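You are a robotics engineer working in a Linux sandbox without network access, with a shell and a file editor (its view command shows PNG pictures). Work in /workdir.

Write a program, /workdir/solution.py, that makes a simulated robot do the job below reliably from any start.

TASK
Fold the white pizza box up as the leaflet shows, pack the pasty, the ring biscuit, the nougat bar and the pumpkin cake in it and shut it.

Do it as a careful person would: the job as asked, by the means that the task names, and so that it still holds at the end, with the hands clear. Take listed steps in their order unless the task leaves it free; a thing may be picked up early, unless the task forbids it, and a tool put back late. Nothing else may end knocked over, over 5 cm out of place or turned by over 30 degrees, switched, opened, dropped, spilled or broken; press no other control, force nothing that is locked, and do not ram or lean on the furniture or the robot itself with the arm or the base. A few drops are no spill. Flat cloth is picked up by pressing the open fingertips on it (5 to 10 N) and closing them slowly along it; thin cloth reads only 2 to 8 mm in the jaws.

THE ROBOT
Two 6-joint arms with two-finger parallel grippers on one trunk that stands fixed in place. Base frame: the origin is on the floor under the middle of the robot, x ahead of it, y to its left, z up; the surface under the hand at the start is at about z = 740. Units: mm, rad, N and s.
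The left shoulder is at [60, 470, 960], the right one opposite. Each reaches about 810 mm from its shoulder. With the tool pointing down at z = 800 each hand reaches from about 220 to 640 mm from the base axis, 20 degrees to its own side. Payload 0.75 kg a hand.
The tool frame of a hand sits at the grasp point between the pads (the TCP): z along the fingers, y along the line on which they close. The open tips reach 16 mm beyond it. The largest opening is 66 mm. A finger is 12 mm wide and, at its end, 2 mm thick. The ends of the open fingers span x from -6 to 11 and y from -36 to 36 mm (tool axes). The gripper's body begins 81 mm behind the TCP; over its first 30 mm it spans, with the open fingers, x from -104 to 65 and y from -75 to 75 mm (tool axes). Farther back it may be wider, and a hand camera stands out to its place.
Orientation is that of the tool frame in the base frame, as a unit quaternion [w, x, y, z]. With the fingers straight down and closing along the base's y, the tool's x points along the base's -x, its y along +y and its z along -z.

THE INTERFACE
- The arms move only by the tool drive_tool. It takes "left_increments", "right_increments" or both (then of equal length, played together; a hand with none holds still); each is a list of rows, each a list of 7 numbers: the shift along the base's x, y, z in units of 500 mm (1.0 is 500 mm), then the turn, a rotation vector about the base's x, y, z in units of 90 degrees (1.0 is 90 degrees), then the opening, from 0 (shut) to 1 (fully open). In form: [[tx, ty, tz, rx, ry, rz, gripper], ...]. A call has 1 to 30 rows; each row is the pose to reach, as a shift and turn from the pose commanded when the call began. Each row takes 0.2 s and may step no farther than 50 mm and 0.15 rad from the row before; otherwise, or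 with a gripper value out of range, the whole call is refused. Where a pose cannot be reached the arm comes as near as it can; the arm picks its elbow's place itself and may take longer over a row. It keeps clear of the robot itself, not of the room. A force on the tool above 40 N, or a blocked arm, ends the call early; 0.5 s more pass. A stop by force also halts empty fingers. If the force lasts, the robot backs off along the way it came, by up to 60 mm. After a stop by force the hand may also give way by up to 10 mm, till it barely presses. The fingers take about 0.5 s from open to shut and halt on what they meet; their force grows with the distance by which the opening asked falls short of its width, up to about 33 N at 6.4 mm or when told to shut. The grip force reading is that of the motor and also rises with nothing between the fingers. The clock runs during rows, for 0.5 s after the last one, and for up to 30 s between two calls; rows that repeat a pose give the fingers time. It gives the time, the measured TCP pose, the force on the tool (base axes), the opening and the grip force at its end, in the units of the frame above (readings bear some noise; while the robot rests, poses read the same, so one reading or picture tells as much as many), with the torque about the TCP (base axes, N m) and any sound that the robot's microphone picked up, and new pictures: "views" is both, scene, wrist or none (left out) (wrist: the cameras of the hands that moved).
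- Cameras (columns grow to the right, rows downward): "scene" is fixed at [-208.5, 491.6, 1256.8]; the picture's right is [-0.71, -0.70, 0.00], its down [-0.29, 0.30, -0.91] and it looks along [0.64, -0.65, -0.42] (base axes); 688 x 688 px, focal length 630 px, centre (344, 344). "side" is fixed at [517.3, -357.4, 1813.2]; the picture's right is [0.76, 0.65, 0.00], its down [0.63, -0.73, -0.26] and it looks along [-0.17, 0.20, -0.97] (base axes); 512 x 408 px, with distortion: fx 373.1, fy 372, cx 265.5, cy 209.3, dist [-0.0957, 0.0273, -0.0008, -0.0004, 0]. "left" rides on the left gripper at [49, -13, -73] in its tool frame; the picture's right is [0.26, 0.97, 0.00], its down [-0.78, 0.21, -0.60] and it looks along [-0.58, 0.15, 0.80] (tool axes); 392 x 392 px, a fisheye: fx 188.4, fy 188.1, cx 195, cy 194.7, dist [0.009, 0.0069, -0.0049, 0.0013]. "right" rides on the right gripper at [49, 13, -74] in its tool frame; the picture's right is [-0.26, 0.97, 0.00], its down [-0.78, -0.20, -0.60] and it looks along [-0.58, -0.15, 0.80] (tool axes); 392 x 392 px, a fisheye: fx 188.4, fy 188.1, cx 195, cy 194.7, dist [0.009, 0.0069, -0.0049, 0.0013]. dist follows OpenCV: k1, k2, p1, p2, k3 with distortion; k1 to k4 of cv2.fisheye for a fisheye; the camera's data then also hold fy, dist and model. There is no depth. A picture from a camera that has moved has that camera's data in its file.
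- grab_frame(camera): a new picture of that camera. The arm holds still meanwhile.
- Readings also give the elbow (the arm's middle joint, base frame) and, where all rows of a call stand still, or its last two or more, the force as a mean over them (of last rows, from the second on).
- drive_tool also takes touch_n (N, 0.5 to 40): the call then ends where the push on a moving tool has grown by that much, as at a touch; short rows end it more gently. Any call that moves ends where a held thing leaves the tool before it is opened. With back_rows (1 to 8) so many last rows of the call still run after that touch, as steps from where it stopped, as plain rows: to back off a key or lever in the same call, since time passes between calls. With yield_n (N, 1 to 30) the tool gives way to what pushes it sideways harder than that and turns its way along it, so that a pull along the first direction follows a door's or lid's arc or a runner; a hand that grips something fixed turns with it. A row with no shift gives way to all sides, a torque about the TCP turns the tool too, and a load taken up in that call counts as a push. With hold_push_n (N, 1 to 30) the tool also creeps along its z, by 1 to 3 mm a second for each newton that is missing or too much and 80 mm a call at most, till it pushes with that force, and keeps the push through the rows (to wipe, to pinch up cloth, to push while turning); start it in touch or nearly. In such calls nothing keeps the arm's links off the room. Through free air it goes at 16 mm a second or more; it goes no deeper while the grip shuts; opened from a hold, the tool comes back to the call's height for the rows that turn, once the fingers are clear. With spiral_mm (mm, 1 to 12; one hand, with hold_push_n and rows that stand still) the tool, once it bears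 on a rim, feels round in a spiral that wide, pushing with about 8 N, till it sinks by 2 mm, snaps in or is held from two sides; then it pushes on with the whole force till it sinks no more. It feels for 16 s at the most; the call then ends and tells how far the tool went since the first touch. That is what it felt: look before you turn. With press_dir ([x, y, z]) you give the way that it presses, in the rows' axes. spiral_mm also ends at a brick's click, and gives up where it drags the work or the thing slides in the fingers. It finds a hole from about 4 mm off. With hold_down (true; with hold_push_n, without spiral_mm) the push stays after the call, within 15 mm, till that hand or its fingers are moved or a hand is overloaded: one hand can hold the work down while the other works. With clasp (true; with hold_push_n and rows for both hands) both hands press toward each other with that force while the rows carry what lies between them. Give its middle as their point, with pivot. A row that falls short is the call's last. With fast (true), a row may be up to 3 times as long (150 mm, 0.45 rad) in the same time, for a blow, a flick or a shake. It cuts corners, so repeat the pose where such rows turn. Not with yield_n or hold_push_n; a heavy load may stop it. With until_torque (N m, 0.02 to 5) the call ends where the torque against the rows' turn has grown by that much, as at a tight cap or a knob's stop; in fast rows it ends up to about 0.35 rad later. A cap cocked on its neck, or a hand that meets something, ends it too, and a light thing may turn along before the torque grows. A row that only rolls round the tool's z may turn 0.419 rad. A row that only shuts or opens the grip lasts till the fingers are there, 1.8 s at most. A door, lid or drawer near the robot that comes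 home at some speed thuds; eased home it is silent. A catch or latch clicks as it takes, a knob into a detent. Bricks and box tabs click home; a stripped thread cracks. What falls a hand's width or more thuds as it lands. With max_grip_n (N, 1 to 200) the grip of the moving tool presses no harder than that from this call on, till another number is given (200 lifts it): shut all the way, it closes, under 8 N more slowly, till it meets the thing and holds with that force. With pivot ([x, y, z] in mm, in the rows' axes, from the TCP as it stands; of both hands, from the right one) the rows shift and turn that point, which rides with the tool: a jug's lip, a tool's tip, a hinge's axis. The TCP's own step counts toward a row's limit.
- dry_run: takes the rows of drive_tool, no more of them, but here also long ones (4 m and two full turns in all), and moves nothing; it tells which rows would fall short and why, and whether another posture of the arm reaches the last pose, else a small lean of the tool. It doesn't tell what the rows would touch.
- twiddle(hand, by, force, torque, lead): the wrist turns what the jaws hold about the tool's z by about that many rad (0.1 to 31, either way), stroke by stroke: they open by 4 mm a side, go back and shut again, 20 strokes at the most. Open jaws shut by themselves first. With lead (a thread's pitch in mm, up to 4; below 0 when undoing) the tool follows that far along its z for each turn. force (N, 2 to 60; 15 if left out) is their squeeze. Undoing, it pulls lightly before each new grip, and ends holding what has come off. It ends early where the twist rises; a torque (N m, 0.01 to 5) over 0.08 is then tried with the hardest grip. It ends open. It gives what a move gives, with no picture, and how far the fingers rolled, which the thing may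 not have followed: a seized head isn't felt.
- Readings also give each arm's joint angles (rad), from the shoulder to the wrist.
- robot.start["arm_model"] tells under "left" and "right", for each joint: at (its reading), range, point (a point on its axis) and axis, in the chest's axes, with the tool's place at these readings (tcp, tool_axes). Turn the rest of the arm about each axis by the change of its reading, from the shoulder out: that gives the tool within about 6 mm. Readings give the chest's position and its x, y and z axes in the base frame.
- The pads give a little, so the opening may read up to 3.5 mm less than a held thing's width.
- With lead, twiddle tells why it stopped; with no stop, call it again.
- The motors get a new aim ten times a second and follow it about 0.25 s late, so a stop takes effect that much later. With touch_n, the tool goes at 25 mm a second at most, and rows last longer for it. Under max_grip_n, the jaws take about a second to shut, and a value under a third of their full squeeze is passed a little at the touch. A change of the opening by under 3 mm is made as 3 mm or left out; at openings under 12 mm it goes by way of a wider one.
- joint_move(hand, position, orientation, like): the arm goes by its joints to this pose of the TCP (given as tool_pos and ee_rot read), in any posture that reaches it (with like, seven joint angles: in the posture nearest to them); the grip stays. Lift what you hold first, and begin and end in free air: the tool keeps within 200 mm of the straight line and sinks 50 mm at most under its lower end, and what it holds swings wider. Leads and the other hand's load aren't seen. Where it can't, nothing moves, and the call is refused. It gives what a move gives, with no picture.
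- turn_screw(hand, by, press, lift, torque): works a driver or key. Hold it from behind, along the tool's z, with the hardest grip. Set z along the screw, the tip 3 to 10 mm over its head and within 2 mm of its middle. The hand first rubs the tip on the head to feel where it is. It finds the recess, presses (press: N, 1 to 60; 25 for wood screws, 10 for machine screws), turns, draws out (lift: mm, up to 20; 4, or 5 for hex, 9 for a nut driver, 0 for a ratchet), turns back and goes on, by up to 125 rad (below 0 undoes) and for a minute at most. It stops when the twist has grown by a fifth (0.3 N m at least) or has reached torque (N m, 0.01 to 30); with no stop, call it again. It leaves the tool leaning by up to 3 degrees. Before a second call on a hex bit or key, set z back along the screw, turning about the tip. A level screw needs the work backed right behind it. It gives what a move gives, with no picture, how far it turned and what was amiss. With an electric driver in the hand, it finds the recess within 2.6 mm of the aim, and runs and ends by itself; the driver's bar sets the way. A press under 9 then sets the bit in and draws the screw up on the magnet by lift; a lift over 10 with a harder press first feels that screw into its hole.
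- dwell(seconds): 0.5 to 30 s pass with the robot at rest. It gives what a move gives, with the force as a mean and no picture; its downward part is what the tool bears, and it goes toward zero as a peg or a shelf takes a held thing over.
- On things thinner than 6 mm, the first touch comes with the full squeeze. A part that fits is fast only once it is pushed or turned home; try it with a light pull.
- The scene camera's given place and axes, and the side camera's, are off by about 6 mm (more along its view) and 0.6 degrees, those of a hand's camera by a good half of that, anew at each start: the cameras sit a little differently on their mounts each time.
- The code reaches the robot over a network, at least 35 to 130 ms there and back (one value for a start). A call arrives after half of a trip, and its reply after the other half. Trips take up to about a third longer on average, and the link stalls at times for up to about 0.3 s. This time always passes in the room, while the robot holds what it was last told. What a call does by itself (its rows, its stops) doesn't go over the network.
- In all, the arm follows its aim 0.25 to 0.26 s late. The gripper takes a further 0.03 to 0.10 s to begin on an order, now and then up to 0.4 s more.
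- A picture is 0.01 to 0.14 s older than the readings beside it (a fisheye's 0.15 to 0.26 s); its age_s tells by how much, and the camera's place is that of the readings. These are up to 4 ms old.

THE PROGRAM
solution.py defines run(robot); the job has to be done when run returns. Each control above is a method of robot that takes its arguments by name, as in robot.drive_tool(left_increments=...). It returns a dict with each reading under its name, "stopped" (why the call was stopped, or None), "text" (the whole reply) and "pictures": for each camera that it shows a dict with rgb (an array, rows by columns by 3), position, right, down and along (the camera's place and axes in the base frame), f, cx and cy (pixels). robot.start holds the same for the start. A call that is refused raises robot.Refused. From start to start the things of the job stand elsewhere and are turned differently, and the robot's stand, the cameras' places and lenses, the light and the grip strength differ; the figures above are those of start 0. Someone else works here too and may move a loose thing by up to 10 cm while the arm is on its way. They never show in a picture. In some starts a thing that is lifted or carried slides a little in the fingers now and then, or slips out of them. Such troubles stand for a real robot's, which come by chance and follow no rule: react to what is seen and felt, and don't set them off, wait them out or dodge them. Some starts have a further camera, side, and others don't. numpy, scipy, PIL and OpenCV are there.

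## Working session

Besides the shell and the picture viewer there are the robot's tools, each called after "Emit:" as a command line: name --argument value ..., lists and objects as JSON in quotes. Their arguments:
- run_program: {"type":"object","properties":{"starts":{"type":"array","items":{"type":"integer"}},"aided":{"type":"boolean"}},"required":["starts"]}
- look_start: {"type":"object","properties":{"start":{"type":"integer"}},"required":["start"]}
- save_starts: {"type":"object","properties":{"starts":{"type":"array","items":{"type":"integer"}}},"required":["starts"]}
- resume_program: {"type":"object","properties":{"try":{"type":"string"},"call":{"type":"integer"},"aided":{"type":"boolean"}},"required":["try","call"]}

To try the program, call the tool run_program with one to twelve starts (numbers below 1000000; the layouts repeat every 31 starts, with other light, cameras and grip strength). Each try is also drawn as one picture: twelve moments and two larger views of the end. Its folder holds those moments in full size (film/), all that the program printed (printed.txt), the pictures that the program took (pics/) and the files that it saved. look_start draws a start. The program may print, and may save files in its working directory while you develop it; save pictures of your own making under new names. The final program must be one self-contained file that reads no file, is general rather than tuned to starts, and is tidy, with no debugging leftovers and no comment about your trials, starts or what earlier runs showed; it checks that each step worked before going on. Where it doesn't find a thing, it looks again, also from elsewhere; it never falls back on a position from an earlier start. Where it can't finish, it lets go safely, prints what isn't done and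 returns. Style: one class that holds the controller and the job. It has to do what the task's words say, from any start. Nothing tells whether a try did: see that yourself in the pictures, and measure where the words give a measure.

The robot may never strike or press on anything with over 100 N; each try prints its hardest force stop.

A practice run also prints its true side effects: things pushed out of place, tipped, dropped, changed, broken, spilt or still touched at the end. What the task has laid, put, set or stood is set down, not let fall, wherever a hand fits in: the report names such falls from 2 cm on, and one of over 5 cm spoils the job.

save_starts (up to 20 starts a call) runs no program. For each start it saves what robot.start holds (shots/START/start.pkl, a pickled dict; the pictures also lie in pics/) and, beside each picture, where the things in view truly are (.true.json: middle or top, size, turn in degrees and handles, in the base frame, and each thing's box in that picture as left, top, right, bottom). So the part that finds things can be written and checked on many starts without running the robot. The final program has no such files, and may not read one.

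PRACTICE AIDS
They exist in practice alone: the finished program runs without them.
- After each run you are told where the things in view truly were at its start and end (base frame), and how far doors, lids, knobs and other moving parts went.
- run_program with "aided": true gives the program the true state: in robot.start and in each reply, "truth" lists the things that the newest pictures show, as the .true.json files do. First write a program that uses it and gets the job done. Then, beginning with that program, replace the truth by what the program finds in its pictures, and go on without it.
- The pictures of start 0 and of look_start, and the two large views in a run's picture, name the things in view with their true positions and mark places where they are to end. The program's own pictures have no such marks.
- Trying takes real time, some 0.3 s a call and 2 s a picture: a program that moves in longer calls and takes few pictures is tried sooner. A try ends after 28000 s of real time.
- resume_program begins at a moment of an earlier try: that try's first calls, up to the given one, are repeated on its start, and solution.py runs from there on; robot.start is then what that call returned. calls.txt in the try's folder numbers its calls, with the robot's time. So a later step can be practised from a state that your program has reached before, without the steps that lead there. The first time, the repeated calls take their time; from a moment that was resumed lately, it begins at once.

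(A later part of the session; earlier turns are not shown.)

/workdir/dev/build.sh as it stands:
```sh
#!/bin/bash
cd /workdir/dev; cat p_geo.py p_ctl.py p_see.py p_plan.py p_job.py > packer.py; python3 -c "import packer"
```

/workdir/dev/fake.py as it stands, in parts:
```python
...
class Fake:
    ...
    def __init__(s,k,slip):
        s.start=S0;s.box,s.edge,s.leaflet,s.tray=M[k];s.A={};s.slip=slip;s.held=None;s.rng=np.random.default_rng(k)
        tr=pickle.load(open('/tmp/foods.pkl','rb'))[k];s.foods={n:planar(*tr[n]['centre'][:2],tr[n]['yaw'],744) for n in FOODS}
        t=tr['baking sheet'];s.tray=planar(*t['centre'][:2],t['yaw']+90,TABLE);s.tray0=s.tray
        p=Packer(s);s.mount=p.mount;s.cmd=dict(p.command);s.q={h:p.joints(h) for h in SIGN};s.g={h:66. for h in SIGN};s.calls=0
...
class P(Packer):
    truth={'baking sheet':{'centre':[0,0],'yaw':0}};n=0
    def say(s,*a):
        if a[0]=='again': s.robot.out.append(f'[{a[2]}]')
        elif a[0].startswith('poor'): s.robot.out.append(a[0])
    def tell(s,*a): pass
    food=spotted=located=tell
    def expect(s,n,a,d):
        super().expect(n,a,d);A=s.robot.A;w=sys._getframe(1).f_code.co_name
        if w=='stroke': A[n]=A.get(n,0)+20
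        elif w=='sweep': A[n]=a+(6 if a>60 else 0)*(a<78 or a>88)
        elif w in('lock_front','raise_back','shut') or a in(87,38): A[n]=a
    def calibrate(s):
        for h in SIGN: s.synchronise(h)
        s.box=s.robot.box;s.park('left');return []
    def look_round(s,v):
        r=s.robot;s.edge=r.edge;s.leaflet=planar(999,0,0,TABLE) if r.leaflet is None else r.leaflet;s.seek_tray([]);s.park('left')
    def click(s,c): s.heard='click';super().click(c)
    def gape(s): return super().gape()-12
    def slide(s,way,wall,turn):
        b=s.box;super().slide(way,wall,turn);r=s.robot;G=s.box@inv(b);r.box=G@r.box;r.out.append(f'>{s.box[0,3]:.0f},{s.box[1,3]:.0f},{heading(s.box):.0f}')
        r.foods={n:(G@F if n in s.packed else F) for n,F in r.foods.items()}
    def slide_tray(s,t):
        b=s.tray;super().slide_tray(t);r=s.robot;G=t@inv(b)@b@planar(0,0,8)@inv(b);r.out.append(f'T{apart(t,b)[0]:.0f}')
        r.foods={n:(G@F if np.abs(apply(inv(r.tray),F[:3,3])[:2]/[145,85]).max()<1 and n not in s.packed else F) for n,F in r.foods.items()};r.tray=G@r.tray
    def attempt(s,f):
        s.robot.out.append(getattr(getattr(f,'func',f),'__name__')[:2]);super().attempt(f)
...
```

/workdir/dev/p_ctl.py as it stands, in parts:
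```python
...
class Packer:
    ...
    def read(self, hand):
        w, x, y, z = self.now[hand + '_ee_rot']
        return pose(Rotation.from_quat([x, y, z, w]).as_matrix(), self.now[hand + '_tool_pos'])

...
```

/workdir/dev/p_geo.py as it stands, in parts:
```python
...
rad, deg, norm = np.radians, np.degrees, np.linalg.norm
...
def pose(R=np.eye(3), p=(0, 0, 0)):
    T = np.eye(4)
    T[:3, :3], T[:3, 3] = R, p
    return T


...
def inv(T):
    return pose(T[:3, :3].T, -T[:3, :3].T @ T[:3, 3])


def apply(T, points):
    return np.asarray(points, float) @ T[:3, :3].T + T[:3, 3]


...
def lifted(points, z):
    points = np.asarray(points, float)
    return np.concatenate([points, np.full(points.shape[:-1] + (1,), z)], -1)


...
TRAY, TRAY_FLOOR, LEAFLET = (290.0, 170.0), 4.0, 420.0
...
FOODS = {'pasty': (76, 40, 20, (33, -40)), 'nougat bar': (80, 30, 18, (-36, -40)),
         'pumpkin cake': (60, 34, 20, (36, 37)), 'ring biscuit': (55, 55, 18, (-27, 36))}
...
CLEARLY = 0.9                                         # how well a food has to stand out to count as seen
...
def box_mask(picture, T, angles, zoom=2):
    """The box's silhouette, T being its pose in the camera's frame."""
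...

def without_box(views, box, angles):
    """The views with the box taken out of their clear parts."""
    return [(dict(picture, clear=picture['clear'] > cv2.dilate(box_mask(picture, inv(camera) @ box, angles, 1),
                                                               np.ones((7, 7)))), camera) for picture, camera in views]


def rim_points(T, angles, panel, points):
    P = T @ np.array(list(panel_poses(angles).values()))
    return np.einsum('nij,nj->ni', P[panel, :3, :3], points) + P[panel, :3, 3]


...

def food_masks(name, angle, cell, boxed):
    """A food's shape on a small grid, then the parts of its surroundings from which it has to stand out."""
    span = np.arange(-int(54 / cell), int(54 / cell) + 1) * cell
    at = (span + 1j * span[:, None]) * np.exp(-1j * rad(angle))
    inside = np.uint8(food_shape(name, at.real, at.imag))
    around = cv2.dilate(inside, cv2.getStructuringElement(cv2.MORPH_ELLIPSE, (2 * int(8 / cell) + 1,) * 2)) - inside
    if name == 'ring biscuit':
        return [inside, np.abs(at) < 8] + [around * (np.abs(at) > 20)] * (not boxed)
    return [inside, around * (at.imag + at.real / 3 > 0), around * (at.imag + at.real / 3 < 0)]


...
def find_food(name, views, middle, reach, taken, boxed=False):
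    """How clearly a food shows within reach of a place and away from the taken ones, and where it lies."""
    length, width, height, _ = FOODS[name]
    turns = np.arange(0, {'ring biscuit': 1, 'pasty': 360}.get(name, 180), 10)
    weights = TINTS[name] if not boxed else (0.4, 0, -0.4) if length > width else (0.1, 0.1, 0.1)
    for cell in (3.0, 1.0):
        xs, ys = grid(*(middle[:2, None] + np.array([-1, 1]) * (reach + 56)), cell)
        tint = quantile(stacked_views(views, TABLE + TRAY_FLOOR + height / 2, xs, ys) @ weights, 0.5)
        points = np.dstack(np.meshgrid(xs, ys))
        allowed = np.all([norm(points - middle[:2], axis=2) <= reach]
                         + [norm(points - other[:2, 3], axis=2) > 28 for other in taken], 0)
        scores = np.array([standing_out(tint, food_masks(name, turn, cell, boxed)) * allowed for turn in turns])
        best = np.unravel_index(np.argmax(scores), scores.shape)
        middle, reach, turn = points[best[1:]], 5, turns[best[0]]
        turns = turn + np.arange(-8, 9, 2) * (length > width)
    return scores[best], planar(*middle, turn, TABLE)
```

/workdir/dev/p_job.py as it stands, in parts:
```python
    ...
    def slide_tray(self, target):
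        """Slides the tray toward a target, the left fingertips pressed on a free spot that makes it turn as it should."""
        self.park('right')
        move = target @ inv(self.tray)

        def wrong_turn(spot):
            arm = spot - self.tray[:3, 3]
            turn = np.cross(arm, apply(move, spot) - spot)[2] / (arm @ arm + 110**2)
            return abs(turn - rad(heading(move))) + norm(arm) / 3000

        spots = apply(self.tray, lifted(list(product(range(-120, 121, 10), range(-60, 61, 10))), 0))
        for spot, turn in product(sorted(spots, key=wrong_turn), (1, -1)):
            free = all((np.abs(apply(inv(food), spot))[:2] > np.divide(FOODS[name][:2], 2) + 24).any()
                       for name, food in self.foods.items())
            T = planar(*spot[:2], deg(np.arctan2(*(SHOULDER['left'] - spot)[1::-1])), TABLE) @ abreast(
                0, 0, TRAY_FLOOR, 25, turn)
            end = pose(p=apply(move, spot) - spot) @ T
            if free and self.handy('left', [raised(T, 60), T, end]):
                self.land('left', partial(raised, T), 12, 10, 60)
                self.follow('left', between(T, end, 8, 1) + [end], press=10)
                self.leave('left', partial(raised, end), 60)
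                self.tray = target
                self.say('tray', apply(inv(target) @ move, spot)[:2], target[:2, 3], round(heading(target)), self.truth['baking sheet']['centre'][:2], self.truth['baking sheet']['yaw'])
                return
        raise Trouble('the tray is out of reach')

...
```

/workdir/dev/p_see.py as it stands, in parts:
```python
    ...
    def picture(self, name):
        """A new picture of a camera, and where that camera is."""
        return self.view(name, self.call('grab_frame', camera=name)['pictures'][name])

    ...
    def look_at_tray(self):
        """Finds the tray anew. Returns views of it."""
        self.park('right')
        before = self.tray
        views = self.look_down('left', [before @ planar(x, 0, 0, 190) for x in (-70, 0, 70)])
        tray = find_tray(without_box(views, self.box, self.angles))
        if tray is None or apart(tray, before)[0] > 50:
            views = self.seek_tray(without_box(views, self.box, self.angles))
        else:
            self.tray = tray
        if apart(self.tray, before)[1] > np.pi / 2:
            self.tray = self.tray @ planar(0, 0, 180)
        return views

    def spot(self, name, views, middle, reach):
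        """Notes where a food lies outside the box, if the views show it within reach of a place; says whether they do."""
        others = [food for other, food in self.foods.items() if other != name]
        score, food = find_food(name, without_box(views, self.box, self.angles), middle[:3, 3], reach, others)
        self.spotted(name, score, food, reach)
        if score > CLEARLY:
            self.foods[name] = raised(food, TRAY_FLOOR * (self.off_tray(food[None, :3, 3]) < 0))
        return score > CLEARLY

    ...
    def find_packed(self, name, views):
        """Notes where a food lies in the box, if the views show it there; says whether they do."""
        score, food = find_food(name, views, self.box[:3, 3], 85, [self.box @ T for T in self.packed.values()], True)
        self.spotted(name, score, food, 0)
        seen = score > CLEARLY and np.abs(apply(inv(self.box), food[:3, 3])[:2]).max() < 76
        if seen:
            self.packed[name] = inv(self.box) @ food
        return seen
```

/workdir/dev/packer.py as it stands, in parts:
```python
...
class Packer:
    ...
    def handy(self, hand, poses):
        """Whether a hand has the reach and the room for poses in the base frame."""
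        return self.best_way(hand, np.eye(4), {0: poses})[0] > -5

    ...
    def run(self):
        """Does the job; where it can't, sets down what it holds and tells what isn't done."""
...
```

```bash
cd /workdir/dev; cp /tmp/foods.pkl foods.pkl; sed -i "s#/tmp/foods.pkl#/workdir/dev/foods.pkl#" fake.py
timeout 570 python3 fake.py 0.03 $(seq 0 30)
```

```text
0 in4 tray3 fo >400,-256,5 pr >380,-304,-10 lo >380,-196,-5 fo >350,-316,20 ra >400,-196,5 br T130 >350,-76,15 pa SLIP SLIP pa SLIP pu >400,-196,5 T128 OK 35s
1 in4 tray0 fo >400,-208,-8 pr >400,-244,-10 nu >380,-196,-5 fo >410,-124,-15 fo >400,-196,-0 br >340,-88,25 pa SLIP sh >400,-196,5 OK 29s
2 in4 tray0 fo >380,-316,-0 lo >380,-196,-5 fo >390,-100,-10 fo >390,-196,-0 br >320,-76,5 OK 27s
3 in4 tray1 fo >430,-268,-5 lo >400,-208,-0 fo >430,-244,25 ra >400,-196,0 br T130 >370,-64,15 pa SLIP pu >400,-196,0 T131 OK 32s
4 in4 tray4 pr >410,-244,-10 lo >400,-196,0 fo >430,-244,25 ra >400,-196,5 br T130 >350,-76,15 pu >400,-196,5 T130 OK 30s
5 in4 tray3 lo >400,-196,0 fo >400,-256,25 ra >400,-196,5 br T130 >350,-76,15 pa SLIP SLIP pu >400,-196,5 T133 OK 31s
6 in4 tray0 fo >400,-196,5 pr >400,-244,-10 lo >400,-196,-0 fo >430,-244,25 ra >400,-196,5 br >350,-76,15 pa SLIP OK 27s
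7 in3 tray1 fo >380,-268,-13 fo >400,-268,5 pr >390,-268,-10 lo >400,-220,0 fo >430,-172,-25 fo >400,-196,5 br >350,-76,15 pa SLIP pa SLIP pa T112 SLIP pu T113 OK 36s
8 in4 tray0 fo >400,-196,5 pr >400,-244,-10 lo >400,-196,-0 fo >440,-136,-15 br >350,-76,15 pa SLIP OK 26s
9 in3 tray0 fo >450,-196,-18 sw >400,-196,5 pr >410,-244,-10 lo >400,-196,0 fo >430,-244,25 ra >400,-196,5 br >350,-76,15 pa SLIP pa SLIP sh >400,-196,5 OK 28s
10 in4 tray0 fo >400,-196,5 pr >400,-244,-10 lo >400,-196,-0 fo >400,-256,25 ra >400,-196,5 br >350,-76,15 OK 27s
11 in4 tray2 fo >320,-220,19 fo >400,-304,0 lo >400,-196,0 fo >350,-340,15 ra >400,-196,0 br T130 >350,-76,15 pa SLIP pu >400,-196,5 T130 OK 31s
12 in4 tray3 lo >400,-196,0 fo >440,-136,-15 br >320,-88,5 pa SLIP pa T68 SLIP pu T71 OK 29s
13 in4 tray2 fo >420,-184,17 fo >440,-280,20 ra >410,-196,0 br >370,-52,5 pa SLIP pa T109 pu >410,-196,0 T109 OK 28s
14 in4 tray0 fo >400,-220,0 pr >400,-244,-10 lo >400,-196,0 fo >440,-136,-15 br >310,-100,5 pa SLIP sh >400,-196,5 OK 28s
15 in4 tray2 pr >400,-244,-10 lo >400,-196,-0 fo >440,-136,-15 br >350,-76,15 pa SLIP pa T75 SLIP pu T75 OK 35s
16 in4 tray1 sw >400,-196,5 pr >400,-244,-10 lo >400,-196,0 fo >430,-244,25 ra >400,-196,5 br >350,-76,15 pa SLIP pa T48 SLIP pu T48 OK 35s
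17 in4 tray0 fo >340,-196,-7 fo >400,-196,-7 pr >380,-220,-15 nu >370,-184,-5 fo >400,-136,-20 fo >380,-196,-0 br >350,-76,15 pa SLIP pa SLIP OK 27s
18 in4 tray2 fo >400,-196,-0 pr >400,-244,-10 lo >400,-196,-0 fo >440,-136,-15 br >350,-76,15 pa SLIP pa SLIP pa T48 pu T49 OK 28s
19 in4 tray2 lo >400,-196,0 fo >470,-172,-20 ra >400,-196,5 br T130 >350,-76,15 pu >400,-196,5 T129 OK 31s
20 in3 tray0 pr >400,-244,-10 lo >400,-196,-0 fo >400,-256,25 ra >400,-196,5 br >350,-76,15 pa SLIP OK 27s
21 in3 tray146 fo >400,-244,-0 pr >410,-244,-10 lo >400,-196,-0 fo >400,-256,25 ra >400,-196,5 br T130 >350,-76,15 pa SLIP pa T30 [the tray is out of reach] [the tray is out of reach] [the tray is out of reach] Stopped while packing the pumpkin cake: the tray is out of reach. Not done: packing the pumpkin cake, shutting the box. 31s
22 in4 tray0 fo >400,-196,5 pr >400,-244,-10 lo >400,-196,-0 fo >400,-256,25 ra >400,-196,5 br >350,-76,15 pa SLIP OK 30s
23 in0 tray0 sw >400,-196,-0 pr >440,-220,20 lo >400,-196,-0 fo >430,-244,25 ra >400,-196,-0 br [the tray is out of reach] [the tray is out of reach] [the tray is out of reach] Stopped while bringing the box within reach: the tray is out of reach. Not done: packing the pasty, packing the nougat bar, packing the pumpkin cake, packing the ring biscuit, shutting the box. 29s
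24 in4 tray0 fo >420,-100,-35 sw >400,-196,5 pr >400,-244,-10 lo >400,-196,-0 fo >440,-136,-15 br >350,-76,15 OK 27s
25 in4 tray0 fo >400,-196,5 pr >400,-244,-10 lo >400,-196,-0 fo >430,-244,25 ra >400,-196,5 br >350,-76,15 pa SLIP SLIP pa SLIP SLIP OK 35s
26 in4 tray0 pr >410,-244,-10 lo >400,-196,-0 fo >430,-244,25 ra >400,-196,5 br >330,-76,5 sh >400,-196,5 OK 27s
27 in4 tray2 fo >440,-196,-15 sw >400,-196,5 pr >410,-244,-10 lo >400,-196,0 fo >440,-136,-15 br >350,-76,15 pa SLIP pa SLIP SLIP pa T120 SLIP pu >400,-196,5 T120 OK 33s
28 in4 tray3 fo >400,-196,5 pr >410,-244,-10 lo >400,-196,-0 fo >440,-136,-15 br >350,-76,15 pa SLIP pa T30 pu >400,-196,5 T32 OK 29s
29 in4 tray1 fo >400,-196,0 pr >440,-268,-5 lo >400,-196,-0 fo >440,-280,20 ra >400,-196,0 br >370,-52,5 pa SLIP SLIP SLIP pa T125 pu >400,-196,-0 T124 OK 39s
30 in4 tray2 fo >390,-256,-24 lo >400,-196,-5 fo >450,-160,-20 br T130 >350,-76,15 pu >400,-196,5 T129 OK 29s
```

```bash
cd /workdir/dev; python3 - <<'EOF'
def rep(a,b):
    global s
    assert s.count(a)==1,(s.count(a),a)
    s=s.replace(a,b)
s=open('p_job.py').read()
rep("for spot, turn in product(sorted(spots, key=wrong_turn), (1, -1)):","for spot, lean, turn in product(sorted(spots, key=wrong_turn), (25, 3), (1, -1)):")
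rep("0, 0, TRAY_FLOOR, 25, turn)","0, 0, TRAY_FLOOR, lean, turn)")
open('p_job.py','w').write(s)
s=open('p_geo.py').read()
a=s.index("def without_box(");b=s.index("def rim_points(")
s=s[:a]+'''def masked(views, box, angles, inside=False):
    """The views with only that part left clear which lies outside the box's silhouette, or inside it."""
    def part(picture, camera):
        return cv2.erode(np.uint8(box_mask(picture, inv(camera) @ box, angles, 1) == inside), np.ones((7, 7)))

    return [(dict(picture, clear=picture['clear'] & part(picture, camera)), camera) for picture, camera in views]


'''+s[b:]
open('p_geo.py','w').write(s)
s=open('p_see.py').read()
s=s.replace("without_box(","masked(")
rep('''        score, food = find_food(name, views, self.box[:3, 3], 85, [self.box @ T for T in self.packed.values()], True)
''','''        others = [self.box @ T for T in self.packed.values()]
        score, food = find_food(name, masked(views, self.box, self.angles, True), self.box[:3, 3], 85, others, True)
''')
open('p_see.py','w').write(s)
s=open('fake.py').read()
rep("    food=spotted=located=tell\n","""    food=located=tell
    def spotted(s,n,sc,F,reach):
        if sc>CLEARLY and norm((F-s.robot.foods[n])[:2,3])>10: s.robot.out.append(f'FALSE:{n[:4]},{reach},{sc:.1f},{apply(inv(s.box),F[:3,3])[:2]},{apply(inv(s.box),s.robot.foods[n][:3,3])[:2]}')
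""")
open('fake.py','w').write(s)
EOF
./build.sh; python3 fake.py 0.03 7 9 20 23
```

```text
7 in3 tray1 fo >380,-268,-13 fo >400,-268,5 pr >390,-268,-10 lo >400,-220,0 fo >430,-172,-25 fo >400,-196,5 br >350,-76,15 pa SLIP pa SLIP FALSE:ring,0,1.2,[ 45.7 -11.1],[248.7 126.4] pa T112 SLIP pu T113 OK 38s
9 in3 tray0 fo >450,-196,-18 sw >400,-196,5 pr >410,-244,-10 lo >400,-196,0 fo >430,-244,25 ra >400,-196,5 br >350,-76,15 pa SLIP pa SLIP FALSE:ring,0,1.1,[ 34.  -70.2],[108.3 163.4] sh >400,-196,5 OK 29s
20 in3 tray0 pr >400,-244,-10 lo >400,-196,-0 fo >400,-256,25 ra >400,-196,5 br >350,-76,15 pa SLIP FALSE:ring,0,1.1,[ 46.4 -70.4],[153.2 231.8] OK 26s
23 in4 tray1 sw >400,-196,-0 pr >440,-220,20 lo >400,-196,-0 fo >430,-244,25 ra >400,-196,-0 br T130 >370,-52,5 pa SLIP pa SLIP pu >400,-196,-0 T130 OK 34s
```

```bash
cd /workdir/dev; python3 - <<'EOF'
def rep(a,b):
    global s
    assert s.count(a)==1,(s.count(a),a)
    s=s.replace(a,b)
s=open('p_geo.py').read()
rep('''        allowed = np.all([norm(points - middle[:2], axis=2) <= reach]
                         + [norm(points - other[:2, 3], axis=2) > 28 for other in taken], 0)
''','''        allowed = (norm(points - middle[:2], axis=2) <= reach) & clear_of(taken, lifted(points, 0), 10)
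''')
rep('''def food_masks(''','''def clear_of(foods, points, margin):
    """Which points keep a margin from all of these foods, given by name and pose."""
    return np.all([(np.abs(apply(inv(food), points)[..., :2]) > np.divide(FOODS[name][:2], 2) + margin).any(-1)
                   for name, food in foods.items()], 0)


def food_masks(''')
open('p_geo.py','w').write(s)
s=open('p_see.py').read()
rep("others = [food for other, food in self.foods.items() if other != name]","others = {other: food for other, food in self.foods.items() if other != name}")
rep("others = [self.box @ T for T in self.packed.values()]","others = {other: self.box @ T for other, T in self.packed.items()}")
open('p_see.py','w').write(s)
s=open('p_job.py').read()
rep('''            free = all((np.abs(apply(inv(food), spot))[:2] > np.divide(FOODS[name][:2], 2) + 24).any()
                       for name, food in self.foods.items())
''','')
rep("if free and self.handy(","if clear_of(self.foods, spot, 24) and self.handy(")
open('p_job.py','w').write(s)
EOF
./build.sh; python3 fake.py 0.03 7 9 20 3
```

```text
7 in4 tray4 fo >380,-268,-13 fo >400,-268,5 pr >390,-268,-10 lo >400,-220,0 fo >430,-172,-25 fo >400,-196,5 br >350,-76,15 pa SLIP pa SLIP SLIP pa T112 pu T117 OK 35s
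9 in4 tray0 fo >450,-196,-18 sw >400,-196,5 pr >410,-244,-10 lo >400,-196,0 fo >430,-244,25 ra >400,-196,5 br >350,-76,15 pa SLIP pa SLIP sh >400,-196,5 OK 30s
20 in4 tray0 pr >400,-244,-10 lo >400,-196,-0 fo >400,-256,25 ra >400,-196,5 br >350,-76,15 pa SLIP OK 28s
3 in4 tray1 fo >430,-268,-5 lo >400,-208,-0 fo >430,-244,25 ra >400,-196,0 br T130 >370,-64,15 pa SLIP pu >400,-196,0 T131 OK 34s
```

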